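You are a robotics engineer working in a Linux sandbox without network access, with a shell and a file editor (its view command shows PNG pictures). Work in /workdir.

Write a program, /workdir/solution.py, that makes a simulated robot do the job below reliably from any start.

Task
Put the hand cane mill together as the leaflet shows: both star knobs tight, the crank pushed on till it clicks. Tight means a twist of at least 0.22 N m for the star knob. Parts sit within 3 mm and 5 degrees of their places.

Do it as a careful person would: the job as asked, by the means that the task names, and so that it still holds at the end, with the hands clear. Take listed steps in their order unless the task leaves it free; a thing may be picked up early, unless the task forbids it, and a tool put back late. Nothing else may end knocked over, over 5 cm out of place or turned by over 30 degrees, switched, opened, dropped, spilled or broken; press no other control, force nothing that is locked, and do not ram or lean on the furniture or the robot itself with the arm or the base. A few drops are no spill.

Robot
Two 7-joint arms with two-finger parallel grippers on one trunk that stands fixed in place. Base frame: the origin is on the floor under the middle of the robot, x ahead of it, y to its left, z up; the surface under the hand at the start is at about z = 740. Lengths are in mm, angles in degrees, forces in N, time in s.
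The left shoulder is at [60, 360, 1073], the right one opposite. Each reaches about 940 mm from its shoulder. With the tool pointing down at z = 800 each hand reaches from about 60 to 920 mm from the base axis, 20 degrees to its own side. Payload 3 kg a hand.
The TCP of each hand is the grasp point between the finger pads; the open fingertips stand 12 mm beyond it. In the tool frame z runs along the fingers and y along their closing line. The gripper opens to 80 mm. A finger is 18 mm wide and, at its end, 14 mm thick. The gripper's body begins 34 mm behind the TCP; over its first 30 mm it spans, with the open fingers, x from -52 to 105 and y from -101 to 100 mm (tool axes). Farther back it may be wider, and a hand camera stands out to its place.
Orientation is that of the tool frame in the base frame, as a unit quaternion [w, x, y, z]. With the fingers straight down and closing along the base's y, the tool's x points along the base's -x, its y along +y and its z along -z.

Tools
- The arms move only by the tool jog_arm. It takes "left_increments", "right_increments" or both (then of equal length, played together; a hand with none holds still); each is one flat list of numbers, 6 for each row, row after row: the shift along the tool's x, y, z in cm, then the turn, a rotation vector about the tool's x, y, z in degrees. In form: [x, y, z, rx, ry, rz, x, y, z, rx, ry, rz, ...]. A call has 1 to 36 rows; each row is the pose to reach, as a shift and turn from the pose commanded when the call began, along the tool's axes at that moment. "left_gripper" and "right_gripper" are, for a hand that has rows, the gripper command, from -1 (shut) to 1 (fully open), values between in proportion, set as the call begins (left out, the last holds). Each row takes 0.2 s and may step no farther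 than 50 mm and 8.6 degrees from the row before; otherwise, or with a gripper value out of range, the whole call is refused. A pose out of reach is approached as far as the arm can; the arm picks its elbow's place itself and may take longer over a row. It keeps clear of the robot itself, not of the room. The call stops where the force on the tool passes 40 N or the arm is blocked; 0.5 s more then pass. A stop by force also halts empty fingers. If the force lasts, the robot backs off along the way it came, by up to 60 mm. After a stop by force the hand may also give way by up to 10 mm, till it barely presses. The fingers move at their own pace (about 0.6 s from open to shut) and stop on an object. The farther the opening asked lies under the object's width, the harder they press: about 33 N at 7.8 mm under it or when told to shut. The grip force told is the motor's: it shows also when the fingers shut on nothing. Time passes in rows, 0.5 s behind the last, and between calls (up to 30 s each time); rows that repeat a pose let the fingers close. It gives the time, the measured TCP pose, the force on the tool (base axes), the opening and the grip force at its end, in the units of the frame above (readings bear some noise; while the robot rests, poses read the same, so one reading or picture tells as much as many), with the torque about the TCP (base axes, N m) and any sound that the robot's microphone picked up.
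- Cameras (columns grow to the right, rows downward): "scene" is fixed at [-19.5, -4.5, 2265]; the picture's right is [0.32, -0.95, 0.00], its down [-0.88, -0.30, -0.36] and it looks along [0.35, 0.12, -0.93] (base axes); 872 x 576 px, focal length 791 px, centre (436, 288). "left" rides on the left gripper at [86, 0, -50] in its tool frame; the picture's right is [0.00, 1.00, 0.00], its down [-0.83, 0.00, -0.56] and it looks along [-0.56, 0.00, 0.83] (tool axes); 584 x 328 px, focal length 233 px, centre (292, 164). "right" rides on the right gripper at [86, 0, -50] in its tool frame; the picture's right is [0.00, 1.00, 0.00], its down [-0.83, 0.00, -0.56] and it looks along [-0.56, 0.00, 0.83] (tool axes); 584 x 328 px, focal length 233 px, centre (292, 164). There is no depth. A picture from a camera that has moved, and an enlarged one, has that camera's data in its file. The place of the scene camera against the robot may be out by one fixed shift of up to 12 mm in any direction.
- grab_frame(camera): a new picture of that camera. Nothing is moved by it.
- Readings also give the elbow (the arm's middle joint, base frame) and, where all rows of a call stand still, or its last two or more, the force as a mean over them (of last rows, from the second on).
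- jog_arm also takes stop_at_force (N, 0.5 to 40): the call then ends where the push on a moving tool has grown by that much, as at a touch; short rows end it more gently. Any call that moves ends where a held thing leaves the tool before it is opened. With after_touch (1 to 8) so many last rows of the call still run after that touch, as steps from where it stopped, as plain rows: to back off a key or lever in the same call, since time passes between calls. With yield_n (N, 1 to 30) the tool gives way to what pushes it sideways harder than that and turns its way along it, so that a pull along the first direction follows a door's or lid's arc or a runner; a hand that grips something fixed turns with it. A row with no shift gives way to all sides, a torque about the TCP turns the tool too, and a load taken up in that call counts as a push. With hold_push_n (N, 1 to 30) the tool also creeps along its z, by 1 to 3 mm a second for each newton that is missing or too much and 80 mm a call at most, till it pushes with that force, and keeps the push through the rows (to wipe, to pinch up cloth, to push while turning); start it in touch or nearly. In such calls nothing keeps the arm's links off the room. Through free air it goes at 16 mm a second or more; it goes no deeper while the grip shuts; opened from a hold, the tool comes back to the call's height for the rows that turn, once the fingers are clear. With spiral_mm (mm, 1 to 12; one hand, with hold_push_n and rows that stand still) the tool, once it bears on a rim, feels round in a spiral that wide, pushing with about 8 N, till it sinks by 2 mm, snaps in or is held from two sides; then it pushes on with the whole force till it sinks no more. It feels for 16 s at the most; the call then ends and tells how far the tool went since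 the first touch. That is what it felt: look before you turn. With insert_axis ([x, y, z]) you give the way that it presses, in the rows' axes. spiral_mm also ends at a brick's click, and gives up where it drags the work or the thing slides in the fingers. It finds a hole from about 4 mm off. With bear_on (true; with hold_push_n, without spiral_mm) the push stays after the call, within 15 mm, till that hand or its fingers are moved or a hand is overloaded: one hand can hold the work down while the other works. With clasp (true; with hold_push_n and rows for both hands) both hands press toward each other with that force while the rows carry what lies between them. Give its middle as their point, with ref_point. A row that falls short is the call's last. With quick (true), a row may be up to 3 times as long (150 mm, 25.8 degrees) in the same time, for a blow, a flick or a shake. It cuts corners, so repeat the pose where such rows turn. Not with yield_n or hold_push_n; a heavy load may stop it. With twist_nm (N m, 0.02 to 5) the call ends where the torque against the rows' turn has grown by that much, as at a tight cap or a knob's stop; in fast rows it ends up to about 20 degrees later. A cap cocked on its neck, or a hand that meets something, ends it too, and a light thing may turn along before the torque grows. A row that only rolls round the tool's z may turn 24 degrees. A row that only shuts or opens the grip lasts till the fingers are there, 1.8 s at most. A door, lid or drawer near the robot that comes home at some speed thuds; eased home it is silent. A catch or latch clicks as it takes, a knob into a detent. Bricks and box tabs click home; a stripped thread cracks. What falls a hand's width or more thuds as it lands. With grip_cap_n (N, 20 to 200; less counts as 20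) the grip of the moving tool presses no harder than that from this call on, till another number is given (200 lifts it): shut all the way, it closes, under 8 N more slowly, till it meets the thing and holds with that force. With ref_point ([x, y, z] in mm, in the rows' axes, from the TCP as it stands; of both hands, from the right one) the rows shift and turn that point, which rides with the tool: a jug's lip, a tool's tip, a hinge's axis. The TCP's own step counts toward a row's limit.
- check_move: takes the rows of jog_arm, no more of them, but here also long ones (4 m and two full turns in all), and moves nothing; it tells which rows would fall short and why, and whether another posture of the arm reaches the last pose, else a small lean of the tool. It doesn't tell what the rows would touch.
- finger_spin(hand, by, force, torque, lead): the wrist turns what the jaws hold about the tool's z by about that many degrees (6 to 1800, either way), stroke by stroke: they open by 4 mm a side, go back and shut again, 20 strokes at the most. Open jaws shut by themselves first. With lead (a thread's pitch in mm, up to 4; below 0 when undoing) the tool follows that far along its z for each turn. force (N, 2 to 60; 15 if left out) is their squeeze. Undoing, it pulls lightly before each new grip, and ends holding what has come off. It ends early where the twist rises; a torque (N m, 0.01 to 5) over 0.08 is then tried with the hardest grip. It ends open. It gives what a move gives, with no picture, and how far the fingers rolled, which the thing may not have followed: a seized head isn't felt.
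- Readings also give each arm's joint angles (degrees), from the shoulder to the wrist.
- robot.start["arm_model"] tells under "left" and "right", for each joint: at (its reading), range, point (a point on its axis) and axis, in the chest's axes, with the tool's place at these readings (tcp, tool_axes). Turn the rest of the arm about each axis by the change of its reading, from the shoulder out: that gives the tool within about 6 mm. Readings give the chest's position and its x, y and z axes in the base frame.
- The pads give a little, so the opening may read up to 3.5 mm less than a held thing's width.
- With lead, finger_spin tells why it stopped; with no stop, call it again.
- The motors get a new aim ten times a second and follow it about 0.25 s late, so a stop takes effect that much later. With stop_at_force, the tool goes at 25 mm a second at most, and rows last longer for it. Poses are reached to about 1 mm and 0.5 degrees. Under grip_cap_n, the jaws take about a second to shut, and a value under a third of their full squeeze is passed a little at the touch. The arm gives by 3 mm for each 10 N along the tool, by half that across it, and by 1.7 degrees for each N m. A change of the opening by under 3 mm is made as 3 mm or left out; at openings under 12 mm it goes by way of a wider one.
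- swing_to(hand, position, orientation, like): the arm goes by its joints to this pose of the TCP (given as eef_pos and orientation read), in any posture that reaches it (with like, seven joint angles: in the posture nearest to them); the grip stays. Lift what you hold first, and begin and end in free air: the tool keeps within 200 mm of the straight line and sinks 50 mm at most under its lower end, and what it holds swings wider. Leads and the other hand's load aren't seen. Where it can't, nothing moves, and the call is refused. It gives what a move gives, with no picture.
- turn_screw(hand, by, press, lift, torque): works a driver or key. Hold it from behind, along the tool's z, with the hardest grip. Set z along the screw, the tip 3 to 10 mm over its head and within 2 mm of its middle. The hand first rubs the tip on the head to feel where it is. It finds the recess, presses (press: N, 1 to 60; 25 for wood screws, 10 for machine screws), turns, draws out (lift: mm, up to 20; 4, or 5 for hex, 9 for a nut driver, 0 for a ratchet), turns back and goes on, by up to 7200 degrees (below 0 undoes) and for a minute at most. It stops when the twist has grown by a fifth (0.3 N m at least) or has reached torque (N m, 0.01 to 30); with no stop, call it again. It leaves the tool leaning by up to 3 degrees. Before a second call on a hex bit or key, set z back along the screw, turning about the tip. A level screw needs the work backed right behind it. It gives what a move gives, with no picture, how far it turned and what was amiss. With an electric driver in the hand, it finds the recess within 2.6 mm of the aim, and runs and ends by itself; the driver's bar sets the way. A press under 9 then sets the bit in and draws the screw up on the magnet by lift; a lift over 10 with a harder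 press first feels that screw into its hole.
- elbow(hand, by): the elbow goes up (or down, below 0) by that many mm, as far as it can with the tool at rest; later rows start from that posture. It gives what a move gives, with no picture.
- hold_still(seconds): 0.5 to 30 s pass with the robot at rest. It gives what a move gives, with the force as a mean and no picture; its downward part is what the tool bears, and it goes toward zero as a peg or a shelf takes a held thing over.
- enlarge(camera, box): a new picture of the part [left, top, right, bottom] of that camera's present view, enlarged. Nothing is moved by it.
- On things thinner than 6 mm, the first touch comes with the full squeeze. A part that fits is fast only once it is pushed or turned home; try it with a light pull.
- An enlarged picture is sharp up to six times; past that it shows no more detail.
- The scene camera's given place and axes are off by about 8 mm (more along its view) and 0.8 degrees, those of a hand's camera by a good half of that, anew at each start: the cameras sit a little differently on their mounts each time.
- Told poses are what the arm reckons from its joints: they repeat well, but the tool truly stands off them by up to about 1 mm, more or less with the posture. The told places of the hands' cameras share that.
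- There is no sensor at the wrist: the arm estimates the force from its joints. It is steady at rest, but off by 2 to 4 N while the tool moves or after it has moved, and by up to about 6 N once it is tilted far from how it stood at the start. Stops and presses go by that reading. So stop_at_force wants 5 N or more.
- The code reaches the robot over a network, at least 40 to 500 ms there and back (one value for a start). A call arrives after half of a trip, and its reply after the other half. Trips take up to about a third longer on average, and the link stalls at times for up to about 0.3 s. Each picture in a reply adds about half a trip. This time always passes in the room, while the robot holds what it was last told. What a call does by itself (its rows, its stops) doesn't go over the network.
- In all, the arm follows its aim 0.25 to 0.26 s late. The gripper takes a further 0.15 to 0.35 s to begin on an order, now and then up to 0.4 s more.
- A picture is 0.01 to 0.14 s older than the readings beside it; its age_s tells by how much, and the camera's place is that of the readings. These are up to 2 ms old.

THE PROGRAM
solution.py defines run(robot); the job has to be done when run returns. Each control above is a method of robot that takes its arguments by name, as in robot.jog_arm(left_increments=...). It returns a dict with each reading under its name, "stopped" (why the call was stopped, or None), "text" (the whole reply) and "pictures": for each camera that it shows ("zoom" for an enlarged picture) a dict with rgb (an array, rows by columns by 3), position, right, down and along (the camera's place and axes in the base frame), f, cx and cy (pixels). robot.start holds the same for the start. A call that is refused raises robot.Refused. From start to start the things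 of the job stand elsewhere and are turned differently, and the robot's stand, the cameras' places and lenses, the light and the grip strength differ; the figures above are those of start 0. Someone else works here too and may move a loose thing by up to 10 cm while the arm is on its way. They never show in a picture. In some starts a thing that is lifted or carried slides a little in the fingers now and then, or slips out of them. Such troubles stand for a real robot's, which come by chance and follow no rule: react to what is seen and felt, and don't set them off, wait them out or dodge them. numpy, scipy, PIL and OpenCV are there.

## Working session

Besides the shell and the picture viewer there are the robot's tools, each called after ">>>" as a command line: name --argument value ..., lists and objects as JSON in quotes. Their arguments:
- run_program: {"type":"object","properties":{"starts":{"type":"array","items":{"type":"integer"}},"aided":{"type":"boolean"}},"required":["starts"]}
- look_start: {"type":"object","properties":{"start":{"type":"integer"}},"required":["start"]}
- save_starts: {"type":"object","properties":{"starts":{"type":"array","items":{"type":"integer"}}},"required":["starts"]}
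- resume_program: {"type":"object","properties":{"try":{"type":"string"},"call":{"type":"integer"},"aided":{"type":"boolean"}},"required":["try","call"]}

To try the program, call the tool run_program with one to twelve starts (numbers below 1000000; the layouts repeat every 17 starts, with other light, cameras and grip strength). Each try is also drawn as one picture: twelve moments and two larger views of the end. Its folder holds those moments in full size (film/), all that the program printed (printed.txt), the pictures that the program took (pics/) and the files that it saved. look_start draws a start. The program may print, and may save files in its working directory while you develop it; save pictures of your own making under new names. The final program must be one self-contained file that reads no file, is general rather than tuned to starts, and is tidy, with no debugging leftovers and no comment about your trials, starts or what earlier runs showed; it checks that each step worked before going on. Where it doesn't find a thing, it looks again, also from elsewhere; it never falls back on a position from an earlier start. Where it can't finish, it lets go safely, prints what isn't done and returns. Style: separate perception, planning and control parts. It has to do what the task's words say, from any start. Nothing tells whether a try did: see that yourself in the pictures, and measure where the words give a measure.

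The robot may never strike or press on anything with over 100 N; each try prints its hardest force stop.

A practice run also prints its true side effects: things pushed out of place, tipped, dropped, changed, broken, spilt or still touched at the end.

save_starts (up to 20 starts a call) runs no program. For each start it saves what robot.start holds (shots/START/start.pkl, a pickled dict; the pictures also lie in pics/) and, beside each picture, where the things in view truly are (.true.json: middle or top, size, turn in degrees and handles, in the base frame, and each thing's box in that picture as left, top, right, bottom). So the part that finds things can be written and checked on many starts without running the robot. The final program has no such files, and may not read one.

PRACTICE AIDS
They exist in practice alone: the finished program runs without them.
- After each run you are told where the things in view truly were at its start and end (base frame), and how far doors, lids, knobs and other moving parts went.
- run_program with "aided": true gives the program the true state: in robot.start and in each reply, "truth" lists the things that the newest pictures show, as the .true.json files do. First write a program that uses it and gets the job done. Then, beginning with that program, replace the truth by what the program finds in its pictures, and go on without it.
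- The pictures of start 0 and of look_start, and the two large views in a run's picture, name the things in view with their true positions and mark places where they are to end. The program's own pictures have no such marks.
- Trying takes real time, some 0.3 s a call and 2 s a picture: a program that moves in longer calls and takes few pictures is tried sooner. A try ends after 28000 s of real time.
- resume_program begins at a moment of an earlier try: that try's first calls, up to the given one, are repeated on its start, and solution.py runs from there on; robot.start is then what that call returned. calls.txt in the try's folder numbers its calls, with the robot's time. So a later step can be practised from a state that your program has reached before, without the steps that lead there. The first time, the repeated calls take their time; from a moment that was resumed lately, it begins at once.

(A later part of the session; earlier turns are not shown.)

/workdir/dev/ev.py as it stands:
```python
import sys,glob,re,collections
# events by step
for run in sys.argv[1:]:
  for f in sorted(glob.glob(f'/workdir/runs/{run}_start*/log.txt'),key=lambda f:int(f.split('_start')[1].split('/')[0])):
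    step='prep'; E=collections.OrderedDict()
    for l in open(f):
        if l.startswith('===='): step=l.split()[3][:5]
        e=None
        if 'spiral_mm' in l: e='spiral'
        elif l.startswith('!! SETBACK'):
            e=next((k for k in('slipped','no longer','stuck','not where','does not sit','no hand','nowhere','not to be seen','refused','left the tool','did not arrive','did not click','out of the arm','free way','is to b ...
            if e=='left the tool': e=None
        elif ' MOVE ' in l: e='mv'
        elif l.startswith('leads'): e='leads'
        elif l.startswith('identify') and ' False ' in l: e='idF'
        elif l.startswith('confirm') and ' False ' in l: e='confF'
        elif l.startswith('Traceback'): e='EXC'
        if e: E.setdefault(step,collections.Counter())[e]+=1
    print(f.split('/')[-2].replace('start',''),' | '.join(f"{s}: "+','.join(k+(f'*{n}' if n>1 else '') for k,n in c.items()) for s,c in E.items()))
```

```bash
cd /workdir; wc -l src/*.py; dev/py dev/ev.py 038; grep RETEST runs/038_start*/log.txt
```

```text
   231 src/00_head.py
   203 src/10_shapes.py
   248 src/20_view.py
   179 src/30_search.py
   232 src/35_scene.py
   163 src/40_steps.py
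   429 src/45_plan.py
   162 src/60_arm.py
   361 src/70_job.py
  2208 total
038_21 short: spiral,did not arrive | tall: not where,mv,spiral*4,stuck*2 | pinne: mv | rubbe: mv
038_26 tall: slipped,mv | long: slipped | pinne: mv | rubbe: leads*270,idF*270,nowhere*30
038_27 pinne: slipped | rubbe: spiral
038_28 low: slipped,mv | gear: mv | crank: slipped,does not sit
038_29 juice: slipped,not where | long: mv,slipped
038_31 tall: mv | long: slipped | pinne: slipped,mv*2 | star: mv
038_32 pulp: spiral*2 | low: mv | pinne: mv | rubbe: mv | gear: mv
038_33 juice: no longer | pulp: mv*2,does not sit,spiral | tall: mv,slipped | pinne: refused,mv | gear: slipped,mv*9,not where*8,refused*2
038_35 low: mv | pinne: mv | crank: does not sit
038_44 pinne: slipped | rubbe: spiral | bridg: slipped,leads
runs/038_start21/log.txt:RETEST the twist at the wrist rose to the torque asked for 8.0 [([511.0, 106.0, 920.0], 109.0), ([556.0, 221.0, 920.0], -15.0)] [([511.0, 106.0, 920.0], 108.0), ([556.0, 221.0, 920.0], -15.0)]
runs/038_start21/log.txt:RETEST the twist at the wrist rose to the torque asked for 2.0 [([511.0, 106.0, 920.0], 108.0), ([556.0, 221.0, 920.0], -15.0)] [([511.0, 106.0, 920.0], 108.0), ([556.0, 221.0, 920.0], -11.0)]
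runs/038_start27/log.txt:RETEST the twist at the wrist rose to the torque asked for 1.0 [([528.0, 140.0, 920.0], -10.0), ([558.0, 259.0, 920.0], 116.0)] [([528.0, 140.0, 920.0], -11.0), ([558.0, 259.0, 920.0], 116.0)]
runs/038_start27/log.txt:RETEST the twist at the wrist rose to the torque asked for 1.0 [([528.0, 140.0, 920.0], -11.0), ([558.0, 259.0, 920.0], 116.0)] [([528.0, 140.0, 920.0], -11.0), ([558.0, 259.0, 920.0], 118.0)]
runs/038_start28/log.txt:RETEST the twist at the wrist rose to the torque asked for 0.0 [([588.0, 202.0, 920.0], 157.0), ([541.0, 88.0, 920.0], 104.0)] [([588.0, 202.0, 920.0], 157.0), ([541.0, 88.0, 920.0], 109.0)]
runs/038_start28/log.txt:RETEST the twist at the wrist rose to the torque asked for 8.0 [([588.0, 202.0, 920.0], 157.0), ([541.0, 88.0, 920.0], 109.0)] [([588.0, 202.0, 920.0], 157.0), ([541.0, 88.0, 920.0], 109.0)]
runs/038_start29/log.txt:RETEST the twist at the wrist rose to the torque asked for 0.0 [([533.0, 54.0, 920.0], -75.0), ([573.0, 171.0, 920.0], 108.0)] [([533.0, 54.0, 920.0], -75.0), ([573.0, 171.0, 920.0], 112.0)]
runs/038_start29/log.txt:RETEST the twist at the wrist rose to the torque asked for 1.0 [([533.0, 54.0, 920.0], -75.0), ([573.0, 171.0, 920.0], 112.0)] [([533.0, 54.0, 920.0], -69.0), ([573.0, 171.0, 920.0], 112.0)]
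runs/038_start31/log.txt:RETEST the twist at the wrist rose to the torque asked for 27.0 [([563.0, 174.0, 920.0], 175.0), ([598.0, 293.0, 920.0], -141.0)] [([563.0, 174.0, 920.0], 167.0), ([598.0, 293.0, 920.0], -141.0)]
runs/038_start31/log.txt:RETEST the twist at the wrist rose to the torque asked for 14.0 [([563.0, 174.0, 920.0], 167.0), ([598.0, 293.0, 920.0], -141.0)] [([563.0, 174.0, 920.0], 167.0), ([598.0, 293.0, 920.0], -140.0)]
runs/038_start32/log.txt:RETEST the twist at the wrist rose to the torque asked for 17.0 [([650.0, 211.0, 920.0], 33.0), ([597.0, 99.0, 920.0], -16.0)] [([650.0, 211.0, 920.0], 33.0), ([597.0, 99.0, 920.0], -19.0)]
runs/038_start32/log.txt:RETEST the twist at the wrist rose to the torque asked for 15.0 [([650.0, 211.0, 920.0], 33.0), ([597.0, 99.0, 920.0], -19.0)] [([650.0, 211.0, 920.0], 34.0), ([597.0, 99.0, 920.0], -19.0)]
runs/038_start33/log.txt:RETEST the twist at the wrist rose to the torque asked for 2.0 [([534.0, 110.0, 920.0], 108.0), ([570.0, 228.0, 920.0], -143.0)] [([534.0, 110.0, 920.0], 115.0), ([570.0, 228.0, 920.0], -143.0)]
runs/038_start33/log.txt:RETEST the twist at the wrist rose to the torque asked for 0.0 [([534.0, 110.0, 920.0], 115.0), ([570.0, 228.0, 920.0], -143.0)] [([534.0, 110.0, 920.0], 115.0), ([570.0, 228.0, 920.0], -143.0)]
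runs/038_start35/log.txt:RETEST the twist at the wrist rose to the torque asked for 0.0 [([507.0, 23.0, 920.0], -81.0), ([548.0, 140.0, 920.0], -15.0)] [([507.0, 23.0, 920.0], -81.0), ([548.0, 140.0, 920.0], -14.0)]
runs/038_start35/log.txt:RETEST the twist at the wrist rose to the torque asked for 15.0 [([507.0, 23.0, 920.0], -81.0), ([548.0, 140.0, 920.0], -14.0)] [([507.0, 23.0, 920.0], -81.0), ([548.0, 140.0, 920.0], -14.0)]
runs/038_start44/log.txt:RETEST the twist at the wrist rose to the torque asked for 0.0 [([528.0, 140.0, 920.0], -7.0), ([558.0, 259.0, 920.0], 114.0)] [([528.0, 140.0, 920.0], -8.0), ([558.0, 259.0, 920.0], 114.0)]
runs/038_start44/log.txt:RETEST the twist at the wrist rose to the torque asked for 11.0 [([528.0, 140.0, 920.0], -8.0), ([558.0, 259.0, 920.0], 114.0)] [([528.0, 140.0, 920.0], -7.0), ([558.0, 259.0, 920.0], 118.0)]
```

```bash
cd /workdir; cat src/70_job.py
```

```text
# =============================================================================
# Job
# =============================================================================

ATTEMPTS = 30
TWIST, TIGHT_TWIST = 0.45, 0.3


class Job:
    def __init__(self, robot):
        self.arms = {hand: Arm(robot, hand) for hand in ("left", "right")}
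        self.overhead = Camera(robot, "scene") if View(robot.start["pictures"]["scene"]).is_overhead() else None
        self.scene = Scene()
        self.planner = Planner(self.scene, {hand: arm.linkage for hand, arm in self.arms.items()})
        self.filled = {}
        self.fastened = set()
        self.transfer = None

    def arm_solids(self):
        return [solid for arm in self.arms.values() for solid in arm.solids]

    # Getting about

    def travel(self, arm, goal, opening=None):
        for other in self.arms.values():
            if other is not arm:
                self.park(other)
        if arm.is_at(arm.rest, 20, 10):
            arm.swing(arm.linkage.aloft(goal))
        self.carry(arm, goal, opening)
        arm.raise_elbow()

    def carry(self, arm, goal, opening=None):
        carried = [(hand_shape(round(opening or arm.opening)), np.eye(4))]
        if arm.held:
            carried.append((arm.held.kind.shape, arm.within))
        way = route(arm.linkage, arm.joints, arm.pose, goal, carried, self.scene.solids(arm.held) + self.scene.strangers)
        arm.move(way, opening=opening)

    def park(self, arm):
        if not arm.is_at(arm.rest, 20, 10):
            self.carry(arm, arm.linkage.aloft(arm.pose))
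            arm.swing(arm.rest)

    def park_both(self):
        for arm in self.arms.values():
            self.park(arm)

    # Finding things

    def overviews(self):
        """Cameras with their views of the whole table: the one overhead, if there is one, then the hands' from high up."""
        if self.overhead:
            self.park_both()
            yield self.overhead, self.overhead.view(self.arm_solids())
        for arm in sorted(self.arms.values(), key=lambda arm: -arm.camera.clarity):
            self.park_both()
            arm.release(80)
            arm.swing(arm.lookout)
            yield arm.camera, arm.look()[0]

    def prepare(self):
        """Finds the frame, gauges the cameras on it and takes stock of the table."""
        if not any(self.scene.find_frame(camera, overview) and all(map(self.calibrate, self.arms.values()))
                   for camera, overview in self.overviews()):
            raise Setback("the mill's frame is not to be seen")
        self.park_both()
        if self.overhead and not self.overhead.align(self.overhead.view(self.arm_solids()), self.scene.frame):
            self.overhead = None
        for camera, overview in self.overviews():
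            if self.scene.take_stock(camera, overview):
                break

    def calibrate(self, arm):
        """Finds the error of a hand's camera by looking at the frame from three sides."""
        frame, views = self.scene.frame, []
        facing = arm.linkage.bearing(frame.pose)[0]
        for angle, opening in ((-80, 70), (0, 40), (80, 16)):
            self.travel(arm, shift(*frame.pose[:3, 3]) @ turn(z=facing + angle) @ shift(-30, 0, 225) @ DOWN, opening)
            views += arm.look()
        correction, pose = calibrate(views, search(views[1:2], FRAME, frame.pose, 40, 6).pose)
        seen = rated(views, FRAME, pose)
        if seen.convinces:
            arm.camera.correction = correction
            arm.camera.clarity = np.clip(arm.camera.clarity * seen.score / SHARP_MATCH, 0.6, 1)
            frame.pose = pose
        return seen.convinces

    def walk_round(self, thing):
        """Wide and close views of a hand camera from several sides of where a thing may be, the freest last."""
        arms = sorted(self.arms.values(), key=lambda arm: arm.linkage.bearing(thing.pose)[1] / arm.camera.clarity ** 2)
        arm, poses = max(((arm, self.planner.vantages(arm.hand, thing)) for arm in arms), key=lambda pair: len(pair[1]))
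        looks = []
        for pose in reversed(poses):
            with suppress(Setback):
                self.travel(arm, pose, 80)
                looks.append(arm.look(thing.middle, thing.kind.shape.radius + 25))
        return [look[0] for look in looks], [look[-1] for look in looks]

    def examine(self, thing):
        """Works out how a part lies, given about where it is. Tells whether it is there."""
        homes = [seat.homes(self.scene)[0] for seat in self.open_seats() if seat.kind is thing.kind]
        guesses = [thing.pose, *(home for home in homes if apart(home, thing.pose)[0] < 40)]
        _, views = self.walk_round(thing)
        self.scene.forget(thing)
        return bool(views) and self.scene.identify(views, thing.kind, thing.spot, guesses)

    def hunt(self, kind):
        """Looks for a missing part with the hand cameras, first where it was last and then all over the table."""
        def supposed(spot):
            return Thing(kind, shift(*spot - kind.patch[0]), doubtful=True)

        last = self.scene.last_seen.get(kind, self.scene.frame.middle)[:2]
        grid = itertools.product((450, 720), (-450, -150, 150, 450))
        for place in [last, *sorted(grid, key=lambda point: np.linalg.norm(point - last))]:
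            views, _ = self.walk_round(supposed(np.r_[place, TABLE + 20]))
            if views and any(self.examine(supposed(spot)) for spot in self.scene.leads(views, kind)):
                return
        raise Setback(f"a {kind.name} is nowhere to be seen")

    def verify(self, kind):
        """Examines the doubtful parts of a kind. Tells whether none of that kind is missing then."""
        for thing in self.scene.loose(kind):
            if thing.doubtful and thing in self.scene.things:
                self.examine(thing)
        return not self.scene.missing([kind])

    def account_for(self, kind):
        """Brings the scene up to date, till it is known how all parts of a kind lie."""
        glance = [(self.overhead, self.overhead.view(self.arm_solids()))] if self.overhead else []
        for camera, overview in itertools.chain(glance, self.overviews()):
            self.scene.refresh(camera, overview)
            if self.verify(kind):
                return
        for _ in self.scene.missing(family_of(kind)):
            if self.scene.missing([kind]):
                self.hunt(kind)

    # Handling parts

    def take(self, arm, transfer):
        """Takes hold of a part; tells whether it lay as the plan took it to."""
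        thing, grip, hold = transfer.thing, transfer.grip, transfer.take
        thing.pose = hold.pose
        self.travel(arm, shift(z=HOVER) @ hold.pose @ grip.pose, hold.opening)
        views = arm.look(thing.middle, thing.kind.shape.radius + 12)
        seen = self.scene.inspect(views, thing)
        if not (seen.convinces or seen.score > FAIR_MATCH and in_place(seen.pose, [thing.pose])):
            raise Mislaid(thing, "is no longer as it was")
        if seen.kind is not thing.kind or apart(seen.pose, thing.pose)[1] > 45:
            self.examine(thing)
            return False
        thing.pose = hold.pose = seen.pose
        tool = thing.pose @ grip.pose
        for other in self.scene.things:
            if other.loose and other is not thing and room(hand_shape(hold.opening), tool, [other.solid], 12) < 12:
                self.scene.touch_up(views[:1], other)
        if np.isinf(crowding(hold.opening, tool, self.scene.solids(thing)) + self.planner.strain(arm.hand, tool)):
            return False
        if arm.feel([shift(z=HOVER) @ tool, tool]) > 2 or not arm.grasp(thing, grip):
            arm.release(hold.opening)
            raise Mislaid(thing, "was not where the fingers reached for it")
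        return True

    def sight(self, arm):
        """Measures how the held part sits in the fingers. Gives the views, or none if they don't show it."""
        thing = arm.held
        views = arm.look(thing.middle, thing.kind.shape.radius + 8)
        seen = held_pose(views, thing, arm.pose, arm.opening, self.scene.solids(thing))
        if seen.score < FAIR_MATCH:
            return []
        thing.pose, arm.within = seen.pose, inverse(arm.pose) @ seen.pose
        return views

    def put_down(self, arm, grip, hold):
        thing, tool = arm.held, hold.pose @ grip.pose
        self.travel(arm, shift(z=45) @ tool)
        seen = self.sight(arm) and grip.play < ROUGH
        if seen and workable(true := hold.pose @ inverse(arm.within), hold.opening):
            tool = true
        arm.feel([shift(z=30) @ tool, shift(z=-1) @ tool], 3)
        arm.release(hold.opening)
        thing.doubtful = not seen or hold.pose[2, 2] < 0.999 or not in_place(thing.pose, [hold.pose])
        thing.pose = hold.pose
        arm.move([shift(z=HOVER) @ tool], 20)

    def guide(self, arm, start, end):
        """Moves the held part straight from one pose to another, feeling for the way where it catches."""
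        axis = unit((end - start)[:3, 3])
        arm.aim(start, axis)
        for radius in (3, 5, None):
            left = arm.slide(end[:3, 3], axis, 5 if apart(start, end)[0] > 30 else 2.5)
            if left < (3 + PITCH if arm.held.kind is KNOB else 3):
                return
            if radius:
                arm.spiral(axis, radius)
        raise Setback(f"the {arm.held.kind.name} stuck {left:.0f} mm short of where it was to go")

    def bring_home(self, arm, transfer, way_out):
        """Takes the held part from station to station into its seat, and notes the way out."""
        base, seat, thing = self.scene.fitted(transfer.seat.base), transfer.seat, transfer.thing
        place = inverse(base.pose) @ transfer.leave.pose
        arm.lift()
        self.travel(arm, base.pose @ shift(*seat.stations[0]) @ place @ inverse(arm.within))
        for here, there in zip(seat.stations, seat.stations[1:]):
            way_out.insert(0, arm.pose)
            views = self.sight(arm)
            tool, solids = transfer.leave.pose @ inverse(arm.within), self.scene.solids(thing)
            if not views or np.isinf(release_height(seat, tool, transfer.leave.opening, solids, gap=-0.5)):
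                raise Setback(f"the {thing.kind.name} does not sit in the fingers as it should")
            if there is seat.stations[-1] and seat.slide:
                there = (*there[:2], min(release_height(seat, tool, transfer.leave.opening, solids), seat.slide) or -1)
            origin = self.scene.remeasure(views, base)
            self.guide(arm, origin @ shift(*here) @ place, origin @ shift(*there) @ place)

    def screw_on(self, arm):
        """Spins the held knob down its stud till it is tight."""
        knob = arm.held
        stopped = next(filter(None, (arm.spin(TWIST) for _ in range(5))), "")
        slip = re.search(r"at about ([\d.]+) N m", stopped)
        if not (float(slip[1]) >= TIGHT_TWIST if slip else "torque" in stopped):
            raise Mislaid(knob, "did not come tight")

    def tuck_in(self, arm):
        """Dips one corner of the held cover into its pocket, slides it against the rim and stands the cover up."""
        for side in SIDES * 2:
            views = self.sight(arm)
            if not views:
                break
            home = self.scene.remeasure(views, self.scene.frame) @ self.transfer.seat.pose
            arm.feel([pose @ inverse(arm.within) for pose in tucking(home, side) for _ in range(2)], 2.5, 12)
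            if arm.way_left(home[:3, 3], -home[:3, 2]) < 2.2:
                return
            arm.feel([shift(z=12) @ arm.pose])
        raise Setback("the gear cover did not go into its pocket")

    def push_on(self, arm):
        """Pushes the held crank on till it snaps, then draws the roller back to the middle of its play."""
        home = self.transfer.leave.pose
        axis = home[:3, 1]
        for force in (30, 36):
            arm.slide(home[:3, 3] + 28 * axis, axis, 1.5, force)
            if arm.heard("snap", "click"):
                arm.feel([shift(*-2 * axis) @ arm.pose] * 3)
                if not arm.heard("pop"):
                    return
        raise Setback("the crank did not click")

    def insert(self, arm, transfer):
        """Fits the held part. A knob that already sits on its stud is only turned."""
        seat, thing, way_out = transfer.seat, transfer.thing, []
        try:
            if thing.kind is not KNOB or np.linalg.norm((thing.pose - transfer.leave.pose)[:2, 3]) > 3:
                self.bring_home(arm, transfer, way_out)
            if fasten := {KNOB: self.screw_on, COVER: self.tuck_in, CRANK: self.push_on}.get(thing.kind):
                fasten(arm)
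                self.fastened.add(seat)
        except Setback:
            if arm.held and way_out:
                arm.feel(way_out, force=25)
            raise
        arm.release(transfer.leave.opening)
        thing.pose = seat.homes(self.scene)[0]
        rise = max(TABLE + ABOVE_ALL + 25 - arm.pose[2, 3], 40)
        arm.move([arm.pose @ shift(z=-5), arm.pose @ shift(z=-rise)], 15)
        self.check(arm, seat, thing)

    def check(self, arm, seat, thing):
        """Looks whether a part is in its seat, if need be from other sides."""
        for pose in [None, *self.planner.vantages(arm.hand, thing)]:
            if pose is not None:
                self.travel(arm, pose, 80)
            views = arm.look(thing.middle, thing.kind.shape.radius + 8)
            if self.scene.confirm(views, thing, seat.homes(self.scene)):
                return self.fill(seat, thing)
        raise Mislaid(thing, "is not to be seen in its place")

    def fill(self, seat, thing):
        thing.loose, self.filled[seat] = False, thing
        if thing.kind not in (PAN, KNOB, CRANK):
            thing.pose = seat.homes(self.scene)[0]

    # The steps

    def open_seats(self):
        """The empty seats of the first step that is not done."""
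        return next(filter(None, ([seat for seat in step if seat not in self.filled] for step in LEAFLET_STEPS)), [])

    def advance(self, seats):
        """Does the next thing towards filling some seats."""
        kind = seats[0].kind
        self.account_for(kind)
        for seat, thing in itertools.product(seats, self.scene.loose(kind)):
            if any(in_place(twin, seat.homes(self.scene)) for twin in kind.twins(thing.pose)):
                if seat in self.fastened or kind not in (KNOB, CRANK):
                    return self.fill(seat, thing)
        self.transfer = transfer = self.planner.next_transfer(seats)
        arm = self.arms[transfer.hand]
        if transfer.thing.doubtful:
            self.examine(transfer.thing)
        elif not self.take(arm, transfer):
            return
        elif transfer.seat:
            self.insert(arm, transfer)
        else:
            arm.lift()
            self.put_down(arm, transfer.grip, transfer.leave)

    def recover(self):
        """Puts down what a hand still holds, and gets the arms out of the way."""
        for arm in self.arms.values():
            if arm.held:
                self.put_down(arm, self.transfer.grip, self.planner.refuge(self.transfer))
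        self.park_both()

    def do_step(self, step):
        setback = None
        for _ in range(ATTEMPTS):
            try:
                if setback:
                    self.recover()
                self.advance(self.open_seats())
                setback = None
            except Setback as latest:
                setback = latest
                if isinstance(setback, Mislaid):
                    self.scene.forget(setback.thing)
            if all(seat in self.filled for seat in step):
                return
        raise setback or Setback(f"the {step[0].kind.name} could not be brought to hand")

    def assemble(self):
        self.prepare()
        while step := self.open_seats():
            self.do_step(step)

    def stand_clear(self):
        """Sets down whatever is still held and takes the hands away."""
        try:
            self.recover()
        except Setback:
            for arm in self.arms.values():
                with suppress(Setback):
                    if arm.held:
                        arm.feel([at_height(arm.pose, TABLE)])
                        arm.release(min(arm.opening + 12, 80))
                    arm.jog([at_height(arm.pose, TABLE + 340)], 15)


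def run(robot):
    job = Job(robot)
    try:
        job.assemble()
    except Setback as setback:
        print(f"Stopped: {setback}.")
    finally:
        job.stand_clear()
        undone = [seat.kind.name for step in LEAFLET_STEPS for seat in step if seat not in job.filled]
        print(f"Not fitted: {', '.join(undone)}." if undone else "The mill is put together.")
```

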